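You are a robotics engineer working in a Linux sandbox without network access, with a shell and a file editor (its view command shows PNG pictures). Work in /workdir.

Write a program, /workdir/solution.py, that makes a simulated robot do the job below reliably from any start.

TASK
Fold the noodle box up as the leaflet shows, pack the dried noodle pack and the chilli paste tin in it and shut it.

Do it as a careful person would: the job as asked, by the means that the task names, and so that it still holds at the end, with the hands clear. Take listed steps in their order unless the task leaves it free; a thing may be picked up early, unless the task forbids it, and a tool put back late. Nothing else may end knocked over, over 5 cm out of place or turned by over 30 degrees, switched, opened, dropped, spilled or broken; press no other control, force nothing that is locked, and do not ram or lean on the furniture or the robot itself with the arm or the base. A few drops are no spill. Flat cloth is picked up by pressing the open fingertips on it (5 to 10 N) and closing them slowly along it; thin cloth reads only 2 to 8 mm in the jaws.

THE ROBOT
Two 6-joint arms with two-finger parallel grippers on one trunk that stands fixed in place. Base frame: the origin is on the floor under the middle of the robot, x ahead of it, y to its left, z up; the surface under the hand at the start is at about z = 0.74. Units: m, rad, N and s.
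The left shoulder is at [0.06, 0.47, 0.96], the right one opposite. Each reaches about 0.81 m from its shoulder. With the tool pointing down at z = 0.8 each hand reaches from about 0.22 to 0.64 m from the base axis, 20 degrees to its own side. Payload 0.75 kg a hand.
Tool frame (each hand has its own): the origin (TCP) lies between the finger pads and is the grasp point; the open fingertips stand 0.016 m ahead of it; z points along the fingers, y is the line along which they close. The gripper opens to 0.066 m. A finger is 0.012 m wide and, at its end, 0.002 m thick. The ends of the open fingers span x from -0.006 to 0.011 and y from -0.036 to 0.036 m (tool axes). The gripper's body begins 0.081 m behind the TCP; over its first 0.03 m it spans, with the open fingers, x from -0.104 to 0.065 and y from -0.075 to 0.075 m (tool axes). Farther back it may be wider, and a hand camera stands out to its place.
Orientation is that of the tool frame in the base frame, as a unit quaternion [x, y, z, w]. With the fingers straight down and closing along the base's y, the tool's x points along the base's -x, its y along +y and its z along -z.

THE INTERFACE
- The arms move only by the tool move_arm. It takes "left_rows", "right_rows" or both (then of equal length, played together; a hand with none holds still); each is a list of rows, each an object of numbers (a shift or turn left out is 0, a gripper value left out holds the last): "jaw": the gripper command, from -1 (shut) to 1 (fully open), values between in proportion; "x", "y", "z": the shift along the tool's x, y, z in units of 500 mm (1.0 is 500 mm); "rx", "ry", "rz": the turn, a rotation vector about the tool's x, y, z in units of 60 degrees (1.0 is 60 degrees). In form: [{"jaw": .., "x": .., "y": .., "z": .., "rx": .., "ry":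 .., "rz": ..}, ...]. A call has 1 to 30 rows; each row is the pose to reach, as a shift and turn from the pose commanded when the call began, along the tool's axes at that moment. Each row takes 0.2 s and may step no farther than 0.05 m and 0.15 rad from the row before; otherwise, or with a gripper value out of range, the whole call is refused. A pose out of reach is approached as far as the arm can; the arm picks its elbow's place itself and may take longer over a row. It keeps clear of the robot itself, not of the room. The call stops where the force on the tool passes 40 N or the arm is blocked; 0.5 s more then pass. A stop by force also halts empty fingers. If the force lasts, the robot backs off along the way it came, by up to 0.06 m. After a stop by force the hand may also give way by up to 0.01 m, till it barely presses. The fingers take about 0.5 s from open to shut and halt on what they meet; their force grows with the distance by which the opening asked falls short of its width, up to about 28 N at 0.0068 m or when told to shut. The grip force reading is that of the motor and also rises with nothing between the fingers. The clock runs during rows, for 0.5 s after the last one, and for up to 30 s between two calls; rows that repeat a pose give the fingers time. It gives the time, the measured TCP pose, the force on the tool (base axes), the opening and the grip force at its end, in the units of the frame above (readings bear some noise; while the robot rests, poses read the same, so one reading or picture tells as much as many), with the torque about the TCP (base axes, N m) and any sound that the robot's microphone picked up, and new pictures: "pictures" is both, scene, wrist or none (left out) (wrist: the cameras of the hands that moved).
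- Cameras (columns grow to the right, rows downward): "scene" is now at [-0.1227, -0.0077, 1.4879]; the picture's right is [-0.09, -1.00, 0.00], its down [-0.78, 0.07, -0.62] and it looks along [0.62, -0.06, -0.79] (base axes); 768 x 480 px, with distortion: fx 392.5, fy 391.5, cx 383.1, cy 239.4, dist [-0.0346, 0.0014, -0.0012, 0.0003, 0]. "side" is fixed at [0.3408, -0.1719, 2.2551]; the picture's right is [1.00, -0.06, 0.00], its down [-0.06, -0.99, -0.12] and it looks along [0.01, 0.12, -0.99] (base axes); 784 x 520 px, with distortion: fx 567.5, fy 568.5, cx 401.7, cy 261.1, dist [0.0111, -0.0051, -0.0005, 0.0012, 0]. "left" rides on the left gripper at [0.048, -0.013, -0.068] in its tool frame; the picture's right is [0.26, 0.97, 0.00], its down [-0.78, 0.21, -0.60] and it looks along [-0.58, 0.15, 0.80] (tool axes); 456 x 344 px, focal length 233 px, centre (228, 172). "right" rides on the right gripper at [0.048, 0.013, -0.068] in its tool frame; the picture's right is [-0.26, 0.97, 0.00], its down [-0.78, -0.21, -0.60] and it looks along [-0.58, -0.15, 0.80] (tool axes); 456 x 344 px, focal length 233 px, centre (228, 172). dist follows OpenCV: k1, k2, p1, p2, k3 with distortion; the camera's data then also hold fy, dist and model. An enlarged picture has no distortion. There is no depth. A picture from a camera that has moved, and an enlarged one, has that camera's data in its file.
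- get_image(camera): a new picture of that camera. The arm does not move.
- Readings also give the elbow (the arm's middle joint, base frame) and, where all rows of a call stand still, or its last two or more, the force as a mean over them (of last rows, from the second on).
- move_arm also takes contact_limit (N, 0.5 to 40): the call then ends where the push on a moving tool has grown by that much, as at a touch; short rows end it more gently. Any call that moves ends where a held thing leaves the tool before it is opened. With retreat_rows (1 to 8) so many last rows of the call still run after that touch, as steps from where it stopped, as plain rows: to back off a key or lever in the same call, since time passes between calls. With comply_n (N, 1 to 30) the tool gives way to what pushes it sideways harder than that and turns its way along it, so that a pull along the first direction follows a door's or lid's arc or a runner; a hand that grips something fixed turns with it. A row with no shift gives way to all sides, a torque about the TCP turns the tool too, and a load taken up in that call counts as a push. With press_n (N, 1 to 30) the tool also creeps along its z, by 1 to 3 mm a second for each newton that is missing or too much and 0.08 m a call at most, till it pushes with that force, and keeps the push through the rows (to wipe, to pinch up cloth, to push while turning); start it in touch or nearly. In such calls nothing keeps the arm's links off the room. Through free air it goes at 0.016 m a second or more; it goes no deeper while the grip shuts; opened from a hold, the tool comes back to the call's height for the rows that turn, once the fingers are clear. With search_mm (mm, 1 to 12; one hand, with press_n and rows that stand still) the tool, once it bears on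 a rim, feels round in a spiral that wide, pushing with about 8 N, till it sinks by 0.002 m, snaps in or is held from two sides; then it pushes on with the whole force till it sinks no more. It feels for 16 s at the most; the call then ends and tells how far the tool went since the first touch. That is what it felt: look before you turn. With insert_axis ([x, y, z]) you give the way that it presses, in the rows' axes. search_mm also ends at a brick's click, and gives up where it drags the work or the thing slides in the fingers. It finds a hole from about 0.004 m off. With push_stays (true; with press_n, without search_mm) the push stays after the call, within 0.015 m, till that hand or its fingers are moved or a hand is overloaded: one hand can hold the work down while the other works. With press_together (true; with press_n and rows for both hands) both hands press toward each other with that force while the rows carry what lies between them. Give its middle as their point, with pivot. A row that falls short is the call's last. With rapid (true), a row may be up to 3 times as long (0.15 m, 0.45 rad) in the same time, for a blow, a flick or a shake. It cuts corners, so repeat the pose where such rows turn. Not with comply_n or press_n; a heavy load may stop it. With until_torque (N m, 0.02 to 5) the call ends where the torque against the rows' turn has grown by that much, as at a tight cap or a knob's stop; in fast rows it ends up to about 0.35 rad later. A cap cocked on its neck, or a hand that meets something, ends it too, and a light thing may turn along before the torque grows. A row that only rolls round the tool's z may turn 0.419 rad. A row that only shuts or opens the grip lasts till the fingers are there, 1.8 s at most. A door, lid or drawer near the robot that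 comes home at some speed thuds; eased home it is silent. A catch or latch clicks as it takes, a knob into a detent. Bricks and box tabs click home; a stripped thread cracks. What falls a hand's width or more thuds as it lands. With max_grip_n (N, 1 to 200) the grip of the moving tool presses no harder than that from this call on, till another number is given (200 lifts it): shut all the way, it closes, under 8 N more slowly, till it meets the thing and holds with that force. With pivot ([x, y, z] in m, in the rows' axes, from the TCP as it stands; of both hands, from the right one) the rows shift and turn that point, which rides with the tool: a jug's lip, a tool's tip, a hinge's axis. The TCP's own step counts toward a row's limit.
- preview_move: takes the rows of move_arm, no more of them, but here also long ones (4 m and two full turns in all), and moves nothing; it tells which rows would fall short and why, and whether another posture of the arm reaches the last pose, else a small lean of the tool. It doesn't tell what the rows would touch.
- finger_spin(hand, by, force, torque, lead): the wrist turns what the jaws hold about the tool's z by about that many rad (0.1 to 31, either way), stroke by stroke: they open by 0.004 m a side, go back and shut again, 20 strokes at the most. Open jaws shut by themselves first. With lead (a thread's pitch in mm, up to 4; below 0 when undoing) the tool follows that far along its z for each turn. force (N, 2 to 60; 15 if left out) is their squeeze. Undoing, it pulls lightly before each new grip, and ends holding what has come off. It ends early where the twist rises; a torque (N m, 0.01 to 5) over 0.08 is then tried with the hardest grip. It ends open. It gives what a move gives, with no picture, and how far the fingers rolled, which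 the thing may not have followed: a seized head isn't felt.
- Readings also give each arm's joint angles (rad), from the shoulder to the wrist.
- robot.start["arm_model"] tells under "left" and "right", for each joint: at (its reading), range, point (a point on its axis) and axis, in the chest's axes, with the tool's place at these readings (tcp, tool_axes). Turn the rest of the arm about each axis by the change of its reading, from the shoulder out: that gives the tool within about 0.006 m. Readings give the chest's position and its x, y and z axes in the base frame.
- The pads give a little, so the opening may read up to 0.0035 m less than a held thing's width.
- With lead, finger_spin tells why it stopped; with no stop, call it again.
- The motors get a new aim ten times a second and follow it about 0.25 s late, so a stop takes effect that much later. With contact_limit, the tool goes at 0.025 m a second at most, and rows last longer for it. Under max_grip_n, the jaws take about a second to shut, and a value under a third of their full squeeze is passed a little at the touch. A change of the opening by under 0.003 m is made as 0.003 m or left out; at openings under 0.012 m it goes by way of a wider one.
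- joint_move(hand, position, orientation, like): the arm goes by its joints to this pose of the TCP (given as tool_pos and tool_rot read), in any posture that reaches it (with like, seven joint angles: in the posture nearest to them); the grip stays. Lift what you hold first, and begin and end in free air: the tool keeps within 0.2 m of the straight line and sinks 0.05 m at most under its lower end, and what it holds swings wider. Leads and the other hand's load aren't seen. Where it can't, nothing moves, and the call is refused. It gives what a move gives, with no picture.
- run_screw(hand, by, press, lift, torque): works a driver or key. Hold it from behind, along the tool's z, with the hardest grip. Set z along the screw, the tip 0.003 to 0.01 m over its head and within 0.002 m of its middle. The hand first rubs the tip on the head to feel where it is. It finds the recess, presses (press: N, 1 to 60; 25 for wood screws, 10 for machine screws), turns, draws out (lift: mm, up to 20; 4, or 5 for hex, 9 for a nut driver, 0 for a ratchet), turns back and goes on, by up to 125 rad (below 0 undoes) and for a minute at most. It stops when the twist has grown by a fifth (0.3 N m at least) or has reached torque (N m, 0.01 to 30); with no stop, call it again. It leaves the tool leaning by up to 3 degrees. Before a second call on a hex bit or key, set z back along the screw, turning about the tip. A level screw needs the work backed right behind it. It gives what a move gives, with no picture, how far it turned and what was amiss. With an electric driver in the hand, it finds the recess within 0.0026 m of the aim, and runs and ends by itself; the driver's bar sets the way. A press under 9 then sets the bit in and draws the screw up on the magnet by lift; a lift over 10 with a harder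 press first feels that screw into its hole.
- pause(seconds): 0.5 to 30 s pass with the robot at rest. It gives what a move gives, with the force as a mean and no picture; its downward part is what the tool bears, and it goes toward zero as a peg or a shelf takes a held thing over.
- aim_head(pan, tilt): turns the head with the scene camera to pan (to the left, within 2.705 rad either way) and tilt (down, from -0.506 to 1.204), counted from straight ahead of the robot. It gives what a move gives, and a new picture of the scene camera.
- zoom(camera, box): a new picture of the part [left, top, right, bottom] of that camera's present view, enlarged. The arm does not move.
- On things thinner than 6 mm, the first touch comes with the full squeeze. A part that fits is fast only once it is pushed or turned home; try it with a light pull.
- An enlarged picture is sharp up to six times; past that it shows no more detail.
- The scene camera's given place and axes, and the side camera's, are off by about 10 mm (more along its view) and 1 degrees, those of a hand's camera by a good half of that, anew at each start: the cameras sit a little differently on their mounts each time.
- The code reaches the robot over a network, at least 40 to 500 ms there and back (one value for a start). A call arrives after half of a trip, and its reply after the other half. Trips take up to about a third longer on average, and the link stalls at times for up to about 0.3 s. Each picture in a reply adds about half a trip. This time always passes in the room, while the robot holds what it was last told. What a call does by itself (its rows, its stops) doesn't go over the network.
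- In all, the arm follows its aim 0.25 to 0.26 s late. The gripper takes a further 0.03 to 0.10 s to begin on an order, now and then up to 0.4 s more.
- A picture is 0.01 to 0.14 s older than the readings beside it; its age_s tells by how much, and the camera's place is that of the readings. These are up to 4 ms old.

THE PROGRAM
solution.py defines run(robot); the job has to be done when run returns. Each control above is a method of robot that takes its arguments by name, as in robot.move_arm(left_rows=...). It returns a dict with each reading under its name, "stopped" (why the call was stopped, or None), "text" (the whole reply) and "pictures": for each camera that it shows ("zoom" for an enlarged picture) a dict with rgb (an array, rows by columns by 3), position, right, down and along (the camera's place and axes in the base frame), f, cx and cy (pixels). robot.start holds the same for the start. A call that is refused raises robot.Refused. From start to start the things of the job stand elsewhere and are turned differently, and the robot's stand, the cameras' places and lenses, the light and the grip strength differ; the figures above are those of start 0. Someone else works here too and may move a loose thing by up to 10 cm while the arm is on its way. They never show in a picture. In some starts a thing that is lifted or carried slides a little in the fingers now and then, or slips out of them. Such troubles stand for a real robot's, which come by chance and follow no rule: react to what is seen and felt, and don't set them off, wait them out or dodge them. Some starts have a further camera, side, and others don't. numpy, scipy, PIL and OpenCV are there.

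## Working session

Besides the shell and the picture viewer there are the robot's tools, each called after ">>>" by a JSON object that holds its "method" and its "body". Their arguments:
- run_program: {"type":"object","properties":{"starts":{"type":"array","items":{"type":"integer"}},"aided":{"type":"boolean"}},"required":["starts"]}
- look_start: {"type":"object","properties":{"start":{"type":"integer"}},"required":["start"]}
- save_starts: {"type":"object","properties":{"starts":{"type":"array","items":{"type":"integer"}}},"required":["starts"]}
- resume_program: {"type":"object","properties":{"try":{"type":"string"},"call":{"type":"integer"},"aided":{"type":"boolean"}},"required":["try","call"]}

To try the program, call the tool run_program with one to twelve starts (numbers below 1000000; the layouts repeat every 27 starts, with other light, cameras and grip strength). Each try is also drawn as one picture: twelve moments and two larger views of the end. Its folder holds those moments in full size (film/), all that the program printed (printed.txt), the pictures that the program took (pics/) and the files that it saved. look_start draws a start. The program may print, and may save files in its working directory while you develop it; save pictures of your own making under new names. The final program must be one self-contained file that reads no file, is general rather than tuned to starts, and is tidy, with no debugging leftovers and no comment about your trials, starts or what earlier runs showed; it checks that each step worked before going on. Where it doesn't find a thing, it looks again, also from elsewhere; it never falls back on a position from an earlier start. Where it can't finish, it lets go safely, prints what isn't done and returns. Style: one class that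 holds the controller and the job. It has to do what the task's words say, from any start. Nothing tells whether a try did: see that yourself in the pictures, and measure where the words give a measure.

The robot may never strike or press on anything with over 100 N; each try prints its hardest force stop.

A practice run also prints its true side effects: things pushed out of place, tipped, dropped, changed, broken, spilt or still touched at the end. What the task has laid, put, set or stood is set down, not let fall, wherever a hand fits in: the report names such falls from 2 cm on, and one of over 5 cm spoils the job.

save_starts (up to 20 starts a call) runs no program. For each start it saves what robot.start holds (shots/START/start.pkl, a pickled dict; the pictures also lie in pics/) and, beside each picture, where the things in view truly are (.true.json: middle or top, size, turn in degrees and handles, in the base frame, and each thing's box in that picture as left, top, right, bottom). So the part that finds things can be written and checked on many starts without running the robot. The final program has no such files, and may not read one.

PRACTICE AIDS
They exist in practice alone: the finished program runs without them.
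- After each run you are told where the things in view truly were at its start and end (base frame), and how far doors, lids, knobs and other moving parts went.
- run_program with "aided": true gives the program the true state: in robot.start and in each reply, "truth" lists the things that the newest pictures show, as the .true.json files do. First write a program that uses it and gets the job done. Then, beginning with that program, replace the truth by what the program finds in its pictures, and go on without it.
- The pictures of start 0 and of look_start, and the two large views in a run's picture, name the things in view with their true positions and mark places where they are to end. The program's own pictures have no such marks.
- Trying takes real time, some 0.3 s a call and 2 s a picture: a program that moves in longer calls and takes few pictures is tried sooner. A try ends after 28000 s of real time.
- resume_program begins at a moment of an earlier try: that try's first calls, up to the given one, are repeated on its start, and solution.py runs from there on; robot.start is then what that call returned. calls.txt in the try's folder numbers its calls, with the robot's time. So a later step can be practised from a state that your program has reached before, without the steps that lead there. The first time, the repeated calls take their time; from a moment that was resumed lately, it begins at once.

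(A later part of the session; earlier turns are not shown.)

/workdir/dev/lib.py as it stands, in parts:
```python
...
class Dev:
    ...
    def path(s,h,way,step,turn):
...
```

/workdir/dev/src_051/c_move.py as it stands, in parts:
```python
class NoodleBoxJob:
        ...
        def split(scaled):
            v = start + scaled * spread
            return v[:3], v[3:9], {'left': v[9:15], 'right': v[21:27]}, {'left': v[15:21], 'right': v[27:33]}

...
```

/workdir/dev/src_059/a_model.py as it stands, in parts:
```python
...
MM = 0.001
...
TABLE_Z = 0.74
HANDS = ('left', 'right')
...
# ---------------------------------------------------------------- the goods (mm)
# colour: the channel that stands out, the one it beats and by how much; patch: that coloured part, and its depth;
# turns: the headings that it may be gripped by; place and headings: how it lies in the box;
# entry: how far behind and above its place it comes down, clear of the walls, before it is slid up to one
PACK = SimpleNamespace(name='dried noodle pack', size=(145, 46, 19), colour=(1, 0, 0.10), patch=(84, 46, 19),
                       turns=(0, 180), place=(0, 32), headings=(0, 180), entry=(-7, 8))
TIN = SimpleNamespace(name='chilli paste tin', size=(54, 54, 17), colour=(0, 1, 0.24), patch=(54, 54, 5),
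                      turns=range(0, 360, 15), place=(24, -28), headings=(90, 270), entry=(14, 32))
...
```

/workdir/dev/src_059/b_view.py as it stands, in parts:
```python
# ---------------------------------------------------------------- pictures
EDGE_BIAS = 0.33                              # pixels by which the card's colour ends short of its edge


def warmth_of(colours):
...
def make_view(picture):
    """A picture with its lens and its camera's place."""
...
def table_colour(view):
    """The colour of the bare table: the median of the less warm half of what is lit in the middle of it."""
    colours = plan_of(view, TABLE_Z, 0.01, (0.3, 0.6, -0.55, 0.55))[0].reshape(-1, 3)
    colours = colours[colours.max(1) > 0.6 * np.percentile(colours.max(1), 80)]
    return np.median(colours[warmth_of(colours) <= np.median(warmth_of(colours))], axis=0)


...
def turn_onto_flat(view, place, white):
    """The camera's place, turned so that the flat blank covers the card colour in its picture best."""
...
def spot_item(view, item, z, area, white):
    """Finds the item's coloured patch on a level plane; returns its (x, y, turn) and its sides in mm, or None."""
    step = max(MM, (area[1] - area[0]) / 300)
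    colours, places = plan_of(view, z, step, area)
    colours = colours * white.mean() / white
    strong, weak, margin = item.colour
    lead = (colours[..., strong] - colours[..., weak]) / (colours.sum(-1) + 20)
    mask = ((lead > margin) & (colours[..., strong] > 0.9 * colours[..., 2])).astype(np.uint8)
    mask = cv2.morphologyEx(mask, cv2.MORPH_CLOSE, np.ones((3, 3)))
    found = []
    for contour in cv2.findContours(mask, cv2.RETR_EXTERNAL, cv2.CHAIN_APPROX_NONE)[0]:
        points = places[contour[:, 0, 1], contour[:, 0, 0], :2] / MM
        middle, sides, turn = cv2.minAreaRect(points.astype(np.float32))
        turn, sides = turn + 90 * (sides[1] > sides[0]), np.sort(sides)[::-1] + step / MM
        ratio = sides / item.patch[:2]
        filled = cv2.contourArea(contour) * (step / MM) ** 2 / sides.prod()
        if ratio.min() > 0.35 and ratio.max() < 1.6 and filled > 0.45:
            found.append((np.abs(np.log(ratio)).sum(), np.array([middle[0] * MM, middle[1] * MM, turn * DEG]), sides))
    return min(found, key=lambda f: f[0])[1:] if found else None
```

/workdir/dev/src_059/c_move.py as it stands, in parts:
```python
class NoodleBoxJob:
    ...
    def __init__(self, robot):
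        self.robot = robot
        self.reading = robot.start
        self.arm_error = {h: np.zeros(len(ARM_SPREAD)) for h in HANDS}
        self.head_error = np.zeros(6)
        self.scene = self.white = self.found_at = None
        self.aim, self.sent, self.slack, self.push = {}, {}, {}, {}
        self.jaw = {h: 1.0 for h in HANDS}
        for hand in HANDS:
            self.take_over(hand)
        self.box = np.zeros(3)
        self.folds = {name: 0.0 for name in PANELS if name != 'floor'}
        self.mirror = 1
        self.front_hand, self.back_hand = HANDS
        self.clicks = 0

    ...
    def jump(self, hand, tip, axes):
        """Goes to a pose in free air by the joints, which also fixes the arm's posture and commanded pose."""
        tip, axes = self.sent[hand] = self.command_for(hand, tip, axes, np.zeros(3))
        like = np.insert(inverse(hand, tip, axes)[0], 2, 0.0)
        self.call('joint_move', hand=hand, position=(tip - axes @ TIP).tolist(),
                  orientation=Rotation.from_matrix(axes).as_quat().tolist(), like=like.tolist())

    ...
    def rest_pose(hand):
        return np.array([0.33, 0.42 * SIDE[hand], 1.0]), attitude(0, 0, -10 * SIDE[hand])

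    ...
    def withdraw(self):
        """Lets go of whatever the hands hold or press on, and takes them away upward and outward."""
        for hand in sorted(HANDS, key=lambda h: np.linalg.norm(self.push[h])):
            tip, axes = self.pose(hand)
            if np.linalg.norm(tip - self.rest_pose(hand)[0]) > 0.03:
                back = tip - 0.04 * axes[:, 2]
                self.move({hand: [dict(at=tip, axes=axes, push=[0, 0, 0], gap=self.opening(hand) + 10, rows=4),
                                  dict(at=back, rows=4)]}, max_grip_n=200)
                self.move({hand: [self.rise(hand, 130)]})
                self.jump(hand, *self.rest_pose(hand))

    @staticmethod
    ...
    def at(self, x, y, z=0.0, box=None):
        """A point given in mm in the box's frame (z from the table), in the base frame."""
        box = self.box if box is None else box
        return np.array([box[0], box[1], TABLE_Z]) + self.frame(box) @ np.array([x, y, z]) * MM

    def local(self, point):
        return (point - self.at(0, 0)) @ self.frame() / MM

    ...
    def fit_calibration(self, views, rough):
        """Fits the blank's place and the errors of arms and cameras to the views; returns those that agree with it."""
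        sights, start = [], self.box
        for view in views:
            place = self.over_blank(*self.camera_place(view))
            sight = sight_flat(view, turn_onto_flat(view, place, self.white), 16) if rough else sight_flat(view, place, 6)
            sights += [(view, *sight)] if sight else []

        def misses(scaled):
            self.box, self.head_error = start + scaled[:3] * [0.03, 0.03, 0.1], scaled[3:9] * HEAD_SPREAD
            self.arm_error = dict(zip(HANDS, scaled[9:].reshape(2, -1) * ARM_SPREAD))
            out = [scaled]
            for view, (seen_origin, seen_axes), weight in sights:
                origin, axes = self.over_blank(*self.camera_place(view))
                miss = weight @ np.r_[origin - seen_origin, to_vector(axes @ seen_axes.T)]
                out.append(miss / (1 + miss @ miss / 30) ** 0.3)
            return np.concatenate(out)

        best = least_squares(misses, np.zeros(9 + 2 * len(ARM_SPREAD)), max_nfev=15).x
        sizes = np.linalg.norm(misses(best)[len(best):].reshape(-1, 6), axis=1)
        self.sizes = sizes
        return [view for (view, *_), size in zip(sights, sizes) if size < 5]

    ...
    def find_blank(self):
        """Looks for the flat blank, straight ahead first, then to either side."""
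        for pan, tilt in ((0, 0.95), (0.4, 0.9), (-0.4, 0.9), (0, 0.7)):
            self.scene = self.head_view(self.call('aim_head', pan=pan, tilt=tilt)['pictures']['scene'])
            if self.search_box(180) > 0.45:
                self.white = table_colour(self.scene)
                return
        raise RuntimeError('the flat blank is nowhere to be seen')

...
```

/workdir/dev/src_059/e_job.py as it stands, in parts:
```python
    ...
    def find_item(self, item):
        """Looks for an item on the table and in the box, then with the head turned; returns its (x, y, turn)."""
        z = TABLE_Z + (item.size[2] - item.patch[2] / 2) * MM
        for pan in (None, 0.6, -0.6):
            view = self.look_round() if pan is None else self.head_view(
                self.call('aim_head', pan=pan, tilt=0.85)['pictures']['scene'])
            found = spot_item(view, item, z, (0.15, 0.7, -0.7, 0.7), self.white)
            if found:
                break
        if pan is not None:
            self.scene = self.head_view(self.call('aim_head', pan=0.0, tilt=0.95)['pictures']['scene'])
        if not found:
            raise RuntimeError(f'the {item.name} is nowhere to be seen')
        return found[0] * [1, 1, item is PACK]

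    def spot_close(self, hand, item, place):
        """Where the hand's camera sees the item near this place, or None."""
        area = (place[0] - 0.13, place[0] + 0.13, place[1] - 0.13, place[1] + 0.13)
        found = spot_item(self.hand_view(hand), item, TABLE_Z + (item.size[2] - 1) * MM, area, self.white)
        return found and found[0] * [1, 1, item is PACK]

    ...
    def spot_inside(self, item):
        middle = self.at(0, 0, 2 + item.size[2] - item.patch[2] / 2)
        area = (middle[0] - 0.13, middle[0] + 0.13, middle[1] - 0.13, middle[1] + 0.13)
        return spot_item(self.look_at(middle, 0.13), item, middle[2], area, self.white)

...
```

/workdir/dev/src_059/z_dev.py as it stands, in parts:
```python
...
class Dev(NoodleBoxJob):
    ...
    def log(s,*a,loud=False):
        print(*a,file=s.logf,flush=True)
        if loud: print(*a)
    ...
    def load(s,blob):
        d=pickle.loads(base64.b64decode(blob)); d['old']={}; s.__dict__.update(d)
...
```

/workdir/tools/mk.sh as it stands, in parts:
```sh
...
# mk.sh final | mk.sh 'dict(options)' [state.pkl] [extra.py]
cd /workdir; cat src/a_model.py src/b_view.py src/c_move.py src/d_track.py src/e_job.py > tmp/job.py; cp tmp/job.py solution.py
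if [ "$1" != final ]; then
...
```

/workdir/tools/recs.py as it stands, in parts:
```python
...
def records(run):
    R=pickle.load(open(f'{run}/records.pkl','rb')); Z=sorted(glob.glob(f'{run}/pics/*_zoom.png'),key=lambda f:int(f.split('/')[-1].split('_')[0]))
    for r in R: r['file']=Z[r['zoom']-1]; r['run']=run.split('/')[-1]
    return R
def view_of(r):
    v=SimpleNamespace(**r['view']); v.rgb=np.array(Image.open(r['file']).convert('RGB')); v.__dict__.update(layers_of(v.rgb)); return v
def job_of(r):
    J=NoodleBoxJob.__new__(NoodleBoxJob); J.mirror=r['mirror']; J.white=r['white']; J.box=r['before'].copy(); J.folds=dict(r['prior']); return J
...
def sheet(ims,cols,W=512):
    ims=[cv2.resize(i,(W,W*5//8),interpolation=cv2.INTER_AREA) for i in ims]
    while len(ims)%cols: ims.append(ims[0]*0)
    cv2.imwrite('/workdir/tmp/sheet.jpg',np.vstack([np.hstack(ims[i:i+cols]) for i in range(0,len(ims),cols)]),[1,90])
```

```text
truly, at the start (base frame, m): noodle box middle [0.447, 0.017, 0.741], turned -170.0 degrees; dried noodle pack middle [0.453, 0.313, 0.749], turned -78.0 degrees; noodle box inside top [0.448, 0.015, 0.742], turned -170.0 degrees; chilli paste tin middle [0.535, -0.357, 0.748], turned 83.0 degrees; noodle box lid middle [0.478, -0.164, 0.741], turned to 0.0 degrees (shut 90.0, open 0.0); noodle box right front ear middle [0.313, 0.082, 0.741], turned to -0.0 degrees (shut 90.0, open 0.0); noodle box right back ear middle [0.333, -0.078, 0.741], turned to 0.0 degrees (shut 90.0, open 0.0); noodle box lid tongue middle [0.49, -0.234, 0.741], turned to 0.0 degrees (shut 90.0, open 0.0); noodle box back wall middle [0.463, -0.075, 0.741], turned to -0.0 degrees (shut 90.0, open 0.0); noodle box wall top middle [0.426, 0.143, 0.741], turned to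 -0.0 degrees (shut 90.0, open 0.0); noodle box front wall middle [0.432, 0.108, 0.741], turned to -0.0 degrees (shut 90.0, open 0.0); noodle box inner wall middle [0.42, 0.177, 0.741], turned to -0.0 degrees (shut 90.0, open 0.0); noodle box right side middle [0.327, -0.003, 0.741], turned to 0.0 degrees (shut 90.0, open 0.0); noodle box left front ear middle [0.552, 0.123, 0.741], turned to -0.0 degrees (shut 90.0, open 0.0); noodle box left back ear middle [0.587, -0.035, 0.741], turned to 0.0 degrees (shut 90.0, open 0.0); noodle box left side middle [0.568, 0.038, 0.741], turned to 0.0 degrees (shut 90.0, open 0.0)
truly, at the end (base frame, m): noodle box middle [0.415, 0.014, 0.741], turned 179.0 degrees; dried noodle pack middle [0.412, -0.016, 0.751], turned 178.0 degrees; noodle box inside top [0.415, 0.012, 0.742], turned 179.0 degrees; chilli paste tin middle [0.391, 0.041, 0.75], turned 128.0 degrees; noodle box wall top middle [0.417, 0.072, 0.803], turned to 91.7 degrees (shut 90.0, open 0.0); noodle box lid tongue middle [0.417, 0.072, 0.793], turned to 81.5 degrees (shut 90.0, open 0.0); noodle box right front ear middle [0.353, 0.074, 0.772], turned to 90.2 degrees (shut 90.0, open 0.0); noodle box front wall middle [0.417, 0.076, 0.772], turned to 89.2 degrees (shut 90.0, open 0.0); noodle box inner wall middle [0.417, 0.069, 0.772], turned to 89.5 degrees (shut 90.0, open 0.0); noodle box right back ear middle [0.339, -0.043, 0.779], turned to 89.8 degrees (shut 90.0, open 0.0); noodle box left front ear middle [0.481, 0.072, 0.772], turned to 89.5 degrees (shut 90.0, open 0.0)
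truly, parts that move: noodle box lid turns from 90 (shut) to 0 (open) degrees: 0 at the start, -0.1 to 89.9 on the way, 89.9 at the end; noodle box right front ear turns from 90 (shut) to 0 (open) degrees: -0 at the start, -8.4 to 148.8 on the way, 90.2 at the end; noodle box right back ear turns from 90 (shut) to 0 (open) degrees: 0 at the start, -0.4 to 142.6 on the way, 89.8 at the end; noodle box lid tongue turns from 90 (shut) to 0 (open) degrees: 0 at the start, 0 to 115.6 on the way, 81.5 at the end; noodle box back wall turns from 90 (shut) to 0 (open) degrees: -0 at the start, -0.6 to 90.5 on the way, 90.3 at the end; noodle box wall top turns from 90 (shut) to 0 (open) degrees: -0 at the start, -0 to 102.1 on the way, 91.7 at the end; noodle box front wall turns from 90 (shut) to 0 (open) degrees: -0 at the start, -0.1 to 90.4 on the way, 89.2 at the end; noodle box inner wall turns from 90 (shut) to 0 (open) degrees: -0 at the start, -0 to 103.9 on the way, 89.5 at the end
cal 26 2.2 vs truth [-2.8  2.8] 0.02
[168] 3 S+=86 S-=89
[214] 5 S+=87 S-=89 F+=87 F-=88 B+=84 B-=88
[260] 6 FW=88 WT=89 IW=92
[293] 7 BW=43 LID=1 TG=67
[356] 9 S-=89 S+=89 F-=90 F+=90 B-=90 B+=90 FW=89 WT=92 IW=90 BW=90 LID=90 TG=82
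The box is folded, packed and shut.

start 73: the program ran to its end; ended at 854 s after 338 calls; force stops 0; side effects: none; picture: runs/060_start73/film.png
truly, at the start (base frame, m): noodle box middle [0.406, 0.007, 0.741], turned 165.0 degrees; dried noodle pack middle [0.49, 0.358, 0.749], turned 123.0 degrees; noodle box inside top [0.405, 0.004, 0.742], turned 165.0 degrees; chilli paste tin middle [0.467, -0.406, 0.748], turned -108.0 degrees; noodle box right front ear middle [0.311, 0.122, 0.741], turned to -0.0 degrees (shut 90.0, open 0.0); noodle box right side middle [0.288, 0.039, 0.741], turned to 0.0 degrees (shut 90.0, open 0.0); noodle box front wall middle [0.43, 0.096, 0.741], turned to -0.0 degrees (shut 90.0, open 0.0); noodle box wall top middle [0.439, 0.13, 0.741], turned to -0.0 degrees (shut 90.0, open 0.0); noodle box inner wall middle [0.448, 0.163, 0.741], turned to -0.0 degrees (shut 90.0, open 0.0); noodle box right back ear middle [0.262, -0.032, 0.741], turned to 0.0 degrees (shut 90.0, open 0.0); noodle box back wall middle [0.382, -0.083, 0.741], turned to -0.0 degrees (shut 90.0, open 0.0); noodle box lid middle [0.359, -0.171, 0.741], turned to 0.0 degrees (shut 90.0, open 0.0); noodle box lid tongue middle [0.34, -0.239, 0.741], turned to 0.0 degrees (shut 90.0, open 0.0); noodle box left front ear middle [0.546, 0.059, 0.741], turned to -0.0 degrees (shut 90.0, open 0.0); noodle box left side middle [0.524, -0.025, 0.741], turned to 0.0 degrees (shut 90.0, open 0.0); noodle box left back ear middle [0.511, -0.099, 0.741], turned to 0.0 degrees (shut 90.0, open 0.0)
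truly, at the end (base frame, m): noodle box middle [0.406, 0.022, 0.741], turned 179.0 degrees; dried noodle pack middle [0.402, -0.01, 0.751], turned -1.0 degrees; noodle box inside top [0.405, 0.019, 0.742], turned 179.0 degrees; chilli paste tin middle [0.382, 0.049, 0.75], turned 146.0 degrees; noodle box wall top middle [0.407, 0.08, 0.803], turned to 90.9 degrees (shut 90.0, open 0.0); noodle box lid tongue middle [0.407, 0.08, 0.793], turned to 81.6 degrees (shut 90.0, open 0.0); noodle box right front ear middle [0.343, 0.082, 0.772], turned to 90.0 degrees (shut 90.0, open 0.0); noodle box front wall middle [0.407, 0.084, 0.772], turned to 89.2 degrees (shut 90.0, open 0.0); noodle box inner wall middle [0.407, 0.076, 0.772], turned to 90.3 degrees (shut 90.0, open 0.0); noodle box left front ear middle [0.471, 0.079, 0.772], turned to 90.0 degrees (shut 90.0, open 0.0)
truly, parts that move: noodle box right front ear turns from 90 (shut) to 0 (open) degrees: -0 at the start, -10.4 to 148.6 on the way, 90 at the end; noodle box right side turns from 90 (shut) to 0 (open) degrees: 0 at the start, 0 to 146.1 on the way, 89.1 at the end; noodle box front wall turns from 90 (shut) to 0 (open) degrees: -0 at the start, -0.1 to 90.4 on the way, 89.2 at the end; noodle box wall top turns from 90 (shut) to 0 (open) degrees: -0 at the start, -0 to 102.1 on the way, 90.9 at the end; noodle box inner wall turns from 90 (shut) to 0 (open) degrees: -0 at the start, -0.1 to 101.5 on the way, 90.3 at the end; noodle box right back ear turns from 90 (shut) to 0 (open) degrees: 0 at the start, -8.9 to 143.9 on the way, 89.9 at the end; noodle box back wall turns from 90 (shut) to 0 (open) degrees: -0 at the start, -0.7 to 90.5 on the way, 90.3 at the end; noodle box lid turns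 from 90 (shut) to 0 (open) degrees: 0 at the start, -0.1 to 89.9 on the way, 89.9 at the end
cal 26 2.5 vs truth [ 4.7 -1. ] 0.36
[158] 3 S+=87 S-=88
[205] 5 S+=88 S-=89 F+=87 F-=88 B+=85 B-=86
[249] 6 FW=89 WT=88 IW=94
[275] 7 BW=44 LID=1 TG=68
[338] 9 S-=89 S+=89 F-=90 F+=90 B-=90 B+=90 FW=89 WT=91 IW=90 BW=90 LID=90 TG=82
The box is folded, packed and shut.

start 74: the program ran to its end; ended at 889 s after 360 calls; force stops 0; side effects: none; picture: runs/060_start74/film.png
truly, at the start (base frame, m): noodle box middle [0.443, 0.11, 0.741], turned 158.0 degrees; dried noodle pack middle [0.518, 0.465, 0.749], turned 162.0 degrees; noodle box inside top [0.442, 0.108, 0.742], turned 158.0 degrees; chilli paste tin middle [0.445, -0.302, 0.748], turned -138.0 degrees; noodle box lid middle [0.374, -0.061, 0.741], turned to 0.0 degrees (shut 90.0, open 0.0); noodle box lid tongue middle [0.348, -0.126, 0.741], turned to 0.0 degrees (shut 90.0, open 0.0); noodle box back wall middle [0.408, 0.023, 0.741], turned to -0.0 degrees (shut 90.0, open 0.0); noodle box right back ear middle [0.295, 0.089, 0.741], turned to 0.0 degrees (shut 90.0, open 0.0); noodle box right front ear middle [0.362, 0.236, 0.741], turned to -0.0 degrees (shut 90.0, open 0.0); noodle box left back ear middle [0.535, -0.007, 0.741], turned to 0.0 degrees (shut 90.0, open 0.0); noodle box right side middle [0.33, 0.156, 0.741], turned to 0.0 degrees (shut 90.0, open 0.0); noodle box front wall middle [0.478, 0.196, 0.741], turned to -0.0 degrees (shut 90.0, open 0.0); noodle box wall top middle [0.491, 0.228, 0.741], turned to -0.0 degrees (shut 90.0, open 0.0); noodle box left side middle [0.556, 0.065, 0.741], turned to 0.0 degrees (shut 90.0, open 0.0); noodle box inner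 wall middle [0.504, 0.26, 0.741], turned to -0.0 degrees (shut 90.0, open 0.0); noodle box left front ear middle [0.588, 0.145, 0.741], turned to -0.0 degrees (shut 90.0, open 0.0)
truly, at the end (base frame, m): noodle box middle [0.414, 0.022, 0.741], turned 180.0 degrees; dried noodle pack middle [0.412, -0.009, 0.751], turned -1.0 degrees; noodle box inside top [0.414, 0.02, 0.742], turned 180.0 degrees; chilli paste tin middle [0.39, 0.047, 0.75], turned 102.0 degrees; noodle box wall top middle [0.414, 0.08, 0.803], turned to 89.6 degrees (shut 90.0, open 0.0); noodle box lid tongue middle [0.414, 0.08, 0.793], turned to 81.8 degrees (shut 90.0, open 0.0); noodle box right front ear middle [0.35, 0.081, 0.772], turned to 91.3 degrees (shut 90.0, open 0.0); noodle box front wall middle [0.414, 0.084, 0.772], turned to 89.1 degrees (shut 90.0, open 0.0); noodle box inner wall middle [0.414, 0.077, 0.773], turned to 91.6 degrees (shut 90.0, open 0.0); noodle box left front ear middle [0.478, 0.08, 0.772], turned to 91.3 degrees (shut 90.0, open 0.0)
truly, parts that move: noodle box lid turns from 90 (shut) to 0 (open) degrees: 0 at the start, -0.1 to 89.7 on the way, 89.7 at the end; noodle box lid tongue turns from 90 (shut) to 0 (open) degrees: 0 at the start, 0 to 115.3 on the way, 81.8 at the end; noodle box back wall turns from 90 (shut) to 0 (open) degrees: -0 at the start, -0.6 to 90.5 on the way, 90.4 at the end; noodle box right back ear turns from 90 (shut) to 0 (open) degrees: 0 at the start, -0.3 to 143.5 on the way, 91.3 at the end; noodle box right front ear turns from 90 (shut) to 0 (open) degrees: -0 at the start, -9.2 to 149.2 on the way, 91.3 at the end; noodle box left back ear turns from 90 (shut) to 0 (open) degrees: 0 at the start, -10 to 151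 on the way, 92.2 at the end; noodle box right side turns from 90 (shut) to 0 (open) degrees: 0 at the start, 0 to 145.5 on the way, 88.9 at the end; noodle box front wall turns from 90 (shut) to 0 (open) degrees: -0 at the start, -0.1 to 90.4 on the way, 89.1 at the end
cal 26 2.2 vs truth [-3.6 -3. ] -0.11
[179] 3 S+=86 S-=88
[225] 5 S+=87 S-=88 F+=88 F-=88 B+=84 B-=89
[270] 6 FW=87 WT=88 IW=93
[296] 7 BW=44 LID=1 TG=67
[360] 9 S-=89 S+=89 F-=91 F+=91 B-=92 B+=91 FW=89 WT=90 IW=92 BW=90 LID=90 TG=82
The box is folded, packed and shut.
```

```bash
cd /workdir; grep -h '\] \(find\|close\|packed\)\|RECOVER\|STAGE [18]' runs/060_start68/log.txt | cut -c1-130 | head -24; echo; grep -A14 'STAGE 8' runs/060_start65/log.txt >/dev/null; grep -h '\] \(find\|close\|packed\)\|RECOVER' runs/060_start65/log.txt | tail -12 | cut -c1-130; ls runs/060_start68/pics | tail -30 | grep png | tr '\n' ' '
```

```text
[82] STAGE 1 clearing the work place
[84] find dried noodle pack at [0.369 0.554 1.571] err [3.6 6.7] 1.9 z 0.749 tilt 0
[85] find chilli paste tin at [ 0.511 -0.302  0.   ] err [-1.   1.8] 0.0 z 0.748 tilt 0
[87] close chilli paste tin at [ 0.513 -0.303  0.   ] err [1.  0.8] 0.0 z 0.748 tilt 0
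[90] close chilli paste tin at [ 0.512 -0.303  0.   ] err [-0.   0.8] 0.0 z 0.748 tilt 0
[97] find chilli paste tin at [ 0.42  -0.441  0.   ] err [-0.   1.1] 0.0 z 0.748 tilt 0
[300] STAGE 8 packing the noodles and the tin
[308] packed dried noodle pack False (array([  44., -523.,    9.]), 88.0, 0)
[309] find dried noodle pack at [0.369 0.554 1.571] err [3.6 6.7] 1.9 z 0.749 tilt 0
[312] close dried noodle pack None
RECOVER the dried noodle pack has been moved
[316] STAGE 8 packing the noodles and the tin
[317] packed dried noodle pack False (array([  45., -523.,    9.]), 88.0, 0)
[318] find dried noodle pack at [0.369 0.554 1.571] err [3.6 6.7] 1.9 z 0.749 tilt 0
[321] close dried noodle pack None
RECOVER the dried noodle pack has been moved
[325] STAGE 8 packing the noodles and the tin
[326] packed dried noodle pack False (array([  45., -523.,    9.]), 88.0, 0)
[327] find dried noodle pack at [0.369 0.555 1.571] err [3.6 7.6] 1.9 z 0.749 tilt 0
[330] close dried noodle pack None
RECOVER the dried noodle pack has been moved
[334] STAGE 8 packing the noodles and the tin
[335] packed dried noodle pack False (array([  45., -523.,    9.]), 88.0, 0)
[336] find dried noodle pack at [0.37  0.554 1.539] err [4.4 6.9] 0.1 z 0.749 tilt 0

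[344] packed dried noodle pack True (array([-2., 31., 11.]), 1.0, 0)
[345] packed chilli paste tin False (array([ -9., 463.,   8.]), -74.0, 0)
[346] find chilli paste tin at [ 0.418 -0.439  0.   ] err [-0.8  0.3] 0.0 z 0.748 tilt 0
[349] close chilli paste tin at [ 0.419 -0.443  0.   ] err [ 0.1 -3.1] 0.0 z 0.748 tilt 0
[352] close chilli paste tin None
RECOVER the chilli paste tin has been moved
[357] packed dried noodle pack True (array([-2., 31., 11.]), 1.0, 0)
[358] packed chilli paste tin False (array([ 29., 515.,   8.]), -74.0, 0)
[359] find chilli paste tin at [ 0.38  -0.491  0.   ] err [-0.4  0.1] 0.0 z 0.748 tilt 0
[362] close chilli paste tin at [ 0.38  -0.492  0.   ] err [-0.4 -1.4] 0.0 z 0.748 tilt 0
[365] close chilli paste tin at [ 0.381 -0.492  0.   ] err [ 0.8 -1.1] 0.0 z 0.748 tilt 0
[374] packed chilli paste tin True (array([ 25., -21.,  10.]), -164.0, 0)
364_zoom.png 365_scene.png 366_zoom.png 368_left.png 372_zoom.png 373_zoom.png 374_scene.png 375_zoom.png 377_left.png 381_zoom.png 382_zoom.png 383_scene.png 384_zoom.png 386_left.png 390_zoom.png 
```

```bash
cd /workdir; python3 - <<'E'
import cv2,glob,numpy as np
L=lambda n:sorted(glob.glob(f'runs/060_start{n}/pics/*_left.png')+glob.glob(f'runs/060_start{n}/pics/*_right.png'))
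fs=[L(68)[-1]]+L(65)[-4:-1]+L(60)[-4:-2]; print(fs)
ims=[cv2.imread(f) for f in fs]
cv2.imwrite('tmp/sheet.jpg',np.vstack([np.hstack(ims[:3]),np.hstack(ims[3:])]))
E
```

```text
['runs/060_start68/pics/386_left.png', 'runs/060_start65/pics/397_right.png', 'runs/060_start65/pics/400_right.png', 'runs/060_start65/pics/410_right.png', 'runs/060_start60/pics/324_left.png', 'runs/060_start60/pics/327_left.png']
```

View /workdir/tmp/sheet.jpg

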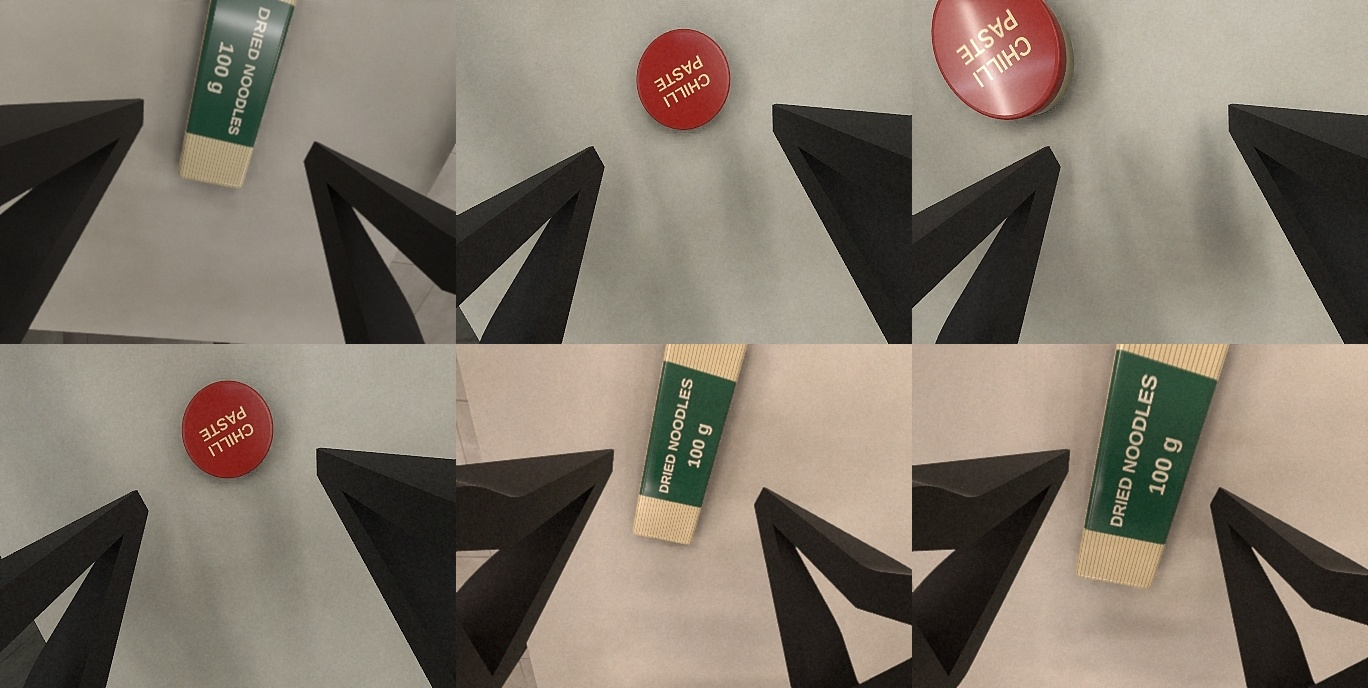

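```bash
cd /workdir; cat > tools/itest.py <<'E'
import sys,re; sys.path.insert(0,'/workdir/tools')
from recs import *
def pic(f):
    d=json.load(open(f[:-4]+'.json')); d['rgb']=np.array(Image.open(f).convert('RGB')); return d
def cases(pat):
    for run in sorted(glob.glob(pat)):
        try: white=pickle.load(open(run+'/records.pkl','rb'))[0]['white']
        except OSError: continue
        L=[l for l in open(run+'/log.txt') if '] close' in l]
        F=sorted(glob.glob(run+'/pics/*_left.png')+glob.glob(run+'/pics/*_right.png'),key=lambda f:int(f.split('/')[-1].split('_')[0]))[-len(L):]
        for l,f in zip(L,F): yield f,(PACK if 'pack' in l else TIN),white,l
if __name__=='__main__':
    S={PACK.name:[],TIN.name:[]}
    for f,item,white,l in cases(sys.argv[1]):
        v=make_view(pic(f)); z=TABLE_Z+(item.size[2]-1)*MM; d=v.axes@[0,-.3,1]; c=v.origin+d*(z-v.origin[2])/d[2]
        r=spot_item(v,item,z,(c[0]-.13,c[0]+.13,c[1]-.13,c[1]+.13),white)
        S[item.name].append((f,r[1] if r else np.zeros(2)))
    bad=[]
    for k,v in S.items():
        A=np.array([s for f,s in v]); m=np.median(A,0); print(k,len(v),m.round(1),np.percentile(A,[5,95],0).round(0).tolist())
        for f,s in v:
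            if np.abs(s/m-1).max()>0.15: print('  ',f,s.round(0)); bad.append(f)
    pickle.dump(bad,open('tmp/bad.pkl','wb'))
E
python3 tools/itest.py 'runs/0[56][09]_start*'; python3 - <<'E'
import sys; sys.path.insert(0,'tools')
from itest import *
ims=[]
for f,item,white,l in cases('runs/060_start6[58]'):
    if f.endswith(('68/pics/386_left.png','65/pics/400_right.png')):
        v=make_view(pic(f)); c=v.image*white.mean()/white; s,w,m=item.colour
        lead=(c[...,s]-c[...,w])/(c.sum(-1)+20); col=255 if item is PACK else 75
        print(white,np.median(c[200:300,200:260].reshape(-1,3),0)); 
        pts=[(y,262) for y in range(2,70,8)] if item is PACK else [(60,x) for x in range(40,140,10)]
        print([(c[p].round().astype(int).tolist(),round(float(lead[p]),2)) for p in pts])
E
```

```text
dried noodle pack 89 [79.8 43.4] [[27.0, 10.0], [89.0, 48.0]]
   runs/059_start63/pics/360_left.png [77. 25.]
   runs/059_start75/pics/350_left.png [95. 50.]
   runs/060_start65/pics/380_left.png [0. 0.]
   runs/060_start66/pics/354_left.png [68. 44.]
   runs/060_start68/pics/359_left.png [0. 0.]
   runs/060_start68/pics/368_left.png [0. 0.]
   runs/060_start68/pics/377_left.png [0. 0.]
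   runs/060_start68/pics/386_left.png [0. 0.]
chilli paste tin 84 [52.6 51. ] [[48.0, 47.0], [59.0, 58.0]]
   runs/059_start76/pics/376_right.png [62. 61.]
   runs/060_start65/pics/400_right.png [0. 0.]
[244.78558 219.56049 192.37651] [129.81769 139.33197 141.81512]
[([164, 112, 121], 0.12), ([168, 123, 132], 0.1), ([198, 184, 182], 0.02), ([212, 197, 214], 0.02), ([223, 241, 244], -0.02), ([206, 203, 201], 0.0), ([163, 116, 125], 0.11), ([158, 104, 117], 0.13), ([155, 98, 111], 0.15), ([153, 94, 108], 0.16)]
[157.3187  156.41006 150.52367] [144.33133 137.5255  131.41214]
[([96, 110, 104], 0.04), ([159, 159, 152], 0.0), ([194, 192, 187], -0.0), ([173, 172, 170], -0.0), ([164, 165, 162], 0.0), ([138, 142, 136], 0.01), ([97, 110, 104], 0.04), ([85, 100, 93], 0.05), ([78, 95, 87], 0.06)]
```

```bash
cd /workdir; python3 - <<'E'
p='src/b_view.py'; s=open(p).read()
s=s.replace('''    colours = colours * white.mean() / white
    strong, weak, margin = item.colour
    lead = (colours[..., strong] - colours[..., weak]) / (colours.sum(-1) + 20)
    mask = ((lead > margin) & (colours[..., strong] > 0.9 * colours[..., 2])).astype(np.uint8)
    mask = cv2.morphologyEx(mask, cv2.MORPH_CLOSE, np.ones((3, 3)))
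''','''    colours = colours * white.mean() / white
    tint = colours @ item.tint / (colours.sum(-1) + 20) * (colours[..., :2].max(-1) > 0.9 * colours[..., 2])
    glare = cv2.getStructuringElement(cv2.MORPH_ELLIPSE, (2 * int(GLARE / 2 / step) + 1,) * 2)
    near = cv2.dilate(cv2.morphologyEx(np.uint8(tint > 1), cv2.MORPH_OPEN, np.ones((3, 3))), glare, iterations=2)
    mask = cv2.morphologyEx(near * (tint > 0.4), cv2.MORPH_CLOSE, glare)
''')
s=s.replace("filled = cv2.contourArea(contour) *","filled = cv2.contourArea(cv2.convexHull(contour)) *")
s=s.replace("short of its edge\n","short of its edge\nGLARE = 0.025                                 # width of the pale band that a lamp makes across a glossy label\n",1)
s=s.replace('''    colours = colours[colours.max(1) > 0.6 * np.percentile(colours.max(1), 80)]
''','''    value = colours.max(1)
    colours = colours[value >= 0.6 * np.percentile(value[value > 0], 80)]
''')
open(p,'w').write(s)
p='src/a_model.py'; s=open(p).read()
s=s.replace("# colour: the channel that stands out, the one it beats and by how much; patch: that coloured part, and its depth;","# tint: weights of red, green and blue whose sum passes 1 on its coloured patch; patch: that part's sides and depth;")
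s=s.replace("colour=(1, 0, 0.10)","tint=(-10, 10, 0)").replace("colour=(0, 1, 0.24)","tint=(4.2, -8.4, 4.2)")
open(p,'w').write(s)
p='src/c_move.py'; s=open(p).read()
s=s.replace("self.scene = self.white = self.found_at = None","self.scene = self.found_at = None\n        self.white = {}")
s=s.replace("turn_onto_flat(view, place, self.white), 16)","turn_onto_flat(view, place, self.white[view.hand]), 16)")
s=s.replace("self.white = table_colour(self.scene)","self.white[None] = table_colour(self.scene)")
s=s.replace('''            self.jump(hand, *self.rest_pose(hand))
        views.append(self.look_at''','''            self.white[hand] = np.median([table_colour(view) for view in views if view.hand == hand], axis=0)
            self.jump(hand, *self.rest_pose(hand))
        views.append(self.look_at''')
open(p,'w').write(s)
p='src/e_job.py'; s=open(p).read()
s=s.replace("0.7), self.white)","0.7), self.white[None])").replace("middle[2], area, self.white)","middle[2], area, self.white[None])").replace("* MM, area, self.white)","* MM, area, self.white[hand])")
open(p,'w').write(s)
p='tools/itest.py'; s=open(p).read()
s=s.replace("        for l,f in zip(L,F): yield f,(PACK if 'pack' in l else TIN),white,l","""        W={h:np.median([table_colour(make_view(pic(f))) for f in sorted(glob.glob(run+f'/pics/*_{h}.png'))[2:14]],0) for h in HANDS}
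        for l,f in zip(L,F): yield f,(PACK if 'pack' in l else TIN),W[f[:-4].split('_')[-1]],l""")
open(p,'w').write(s)
E
tools/mk.sh 'dict(use_truth=False)'; python3 tools/itest.py 'runs/0[56][09]_start*'
cat > tools/htest.py <<'E'
import sys; sys.path.insert(0,'/workdir/tools')
from itest import *
E={PACK.name:[],TIN.name:[]}
for run in sorted(glob.glob(sys.argv[1])):
    try: R=records(run)
    except OSError: continue
    white=R[0]['white']; white=white[None] if isinstance(white,dict) else white
    Fs=sorted(glob.glob(run+'/pics/*_scene.png')); f=Fs[3]; v=make_view(pic(f)); T={t['name']:t for f in glob.glob(f"shots/{int(run.split('start')[1])%27}/pics/*.true.json") for t in json.load(open(f))['things']}
    o=run[-7:]
    for item in (PACK,TIN):
        r=spot_item(v,item,TABLE_Z+(item.size[2]-item.patch[2]/2)*MM,(0.15,0.7,-0.7,0.7),white)
        o+=f" {((r[0][:2]-T[item.name]['centre'][:2])*1000).round(0)} {r[1].round(0)}" if r else ' None'
    # in the box, and shut
    Z=sorted(glob.glob(run+'/pics/*_zoom.png')); last=[r for r in R if r['tag']=='pack' and 30<r['folds']['back']<60][-1:]+R[-1:]
    for r in last:
        J=job_of(r); J.box=r['box']; v=view_of(r); o+=' |'
        for item in (PACK,TIN):
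            m=J.at(0,0,2+item.size[2]-item.patch[2]/2); q=spot_item(v,item,m[2],(m[0]-.13,m[0]+.13,m[1]-.13,m[1]+.13),white)
            o+=f" {J.local(np.array([*q[0][:2],0]))[:2].round(0)}{q[1].round(0)}" if q else ' -'
    print(re.sub(r'\.|  +',lambda m:'' if m[0]=='.' else ' ',o))
E
python3 tools/htest.py 'runs/0[56][09]_start[5-7][0-9]'
```

```text
dried noodle pack 89 [81.2 45.2] [[74.0, 42.0], [90.0, 50.0]]
   runs/059_start75/pics/350_left.png [95. 52.]
chilli paste tin 84 [54. 54.] [[50.0, 49.0], [60.0, 59.0]]
   runs/059_start76/pics/376_right.png [64. 63.]
   runs/060_start65/pics/400_right.png [53. 45.]
start54 [-4 15] [82 47] [-15 29] [58 54] | [-5 31][83 46] [ 23 -26][57 55] | - -
start55 [-10 -14] [82 45] [-13 -12] [57 55] | [-5 31][81 45] [ 23 -23][57 55] | - -
start56 [ -1 -22] [79 46] [ 3 -20] [60 56] | [-4 33][83 46] [ 23 -26][57 56] | - -
start57 [ 5 -4] [81 47] [-15 -8] [59 55] | [-7 31][81 45] [ 24 -26][57 56] | - -
start59 [-8 23] [84 48] [-16 8] [59 56] | [-2 35][83 45] [ 27 -26][57 55] | - -
start61 [36 6] [85 47] [24 -1] [59 55] | [-7 32][83 46] [ 22 -26][57 55] | - -
start63 [13 3] [83 48] [17 -4] [61 58] | [-5 32][82 46] [ 23 -26][57 55] | - -
start70 [ -9 -10] [81 46] [-15 6] [58 54] | [-9 30][83 45] [ 25 -23][58 55] | - -
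start71 [22 7] [84 47] [5 2] [60 55] | [-5 32][83 45] [ 24 -22][57 55] | - -
start75 [ -6 -10] [82 47] [ -7 -10] [57 57] | [-11 28][83 46] [ 22 -23][57 54] | - -
start76 [14 -9] [82 47] [ 5 -10] [59 54] | [-4 33][81 45] [ 24 -26][56 55] | - -
start79 [ 7 16] [84 46] [18 -3] [59 59] | [-7 33][82 45] [ 24 -24][57 55] | - -
start58 [ 3 10] [85 48] [-8 -6] [60 56] | [-5 32][82 45] [ 25 -21][58 54] | - -
start60 [ 4 22] [85 46] [-23 15] [59 55] | [-7 33][83 45] [ 24 -24][57 55] | - -
start62 [-7 -1] [80 44] [-5 21] [55 53] | [-8 32][83 46] [ 24 -22][58 55] | - -
start64 [9 4] [85 48] [ 8 -9] [59 57] | [-5 30][82 45] [ 22 -24][58 54] | - -
start65 [30 13] [84 47] [15 4] [60 56] | [-9 32][82 45] [ 24 -21][57 56] | - -
start66 [-19 -23] [79 43] [-31 -10] [57 55] | [-6 32][82 45] [ 23 -24][57 55] | - -
start67 [ 18 -18] [84 46] [ 6 -28] [61 57] | [-6 32][82 45] [ 24 -24][57 56] | - -
start68 [ 2 -15] [81 46] [-21 -20] [57 57] | - -
start69 [-19 -8] [81 45] [-22 3] [56 54] | [-7 32][82 45] [ 23 -24][57 55] | - -
start72 [-15 13] [82 46] [-24 14] [57 57] | [-4 31][82 45] [ 25 -27][57 55] | - -
start73 [9 9] [82 46] [-8 6] [59 55] | [-3 32][82 45] [ 24 -26][57 55] | - -
start74 [-27 -1] [81 45] [-19 3] [59 55] | [-5 31][82 46] [ 24 -25][57 56] | - -
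```

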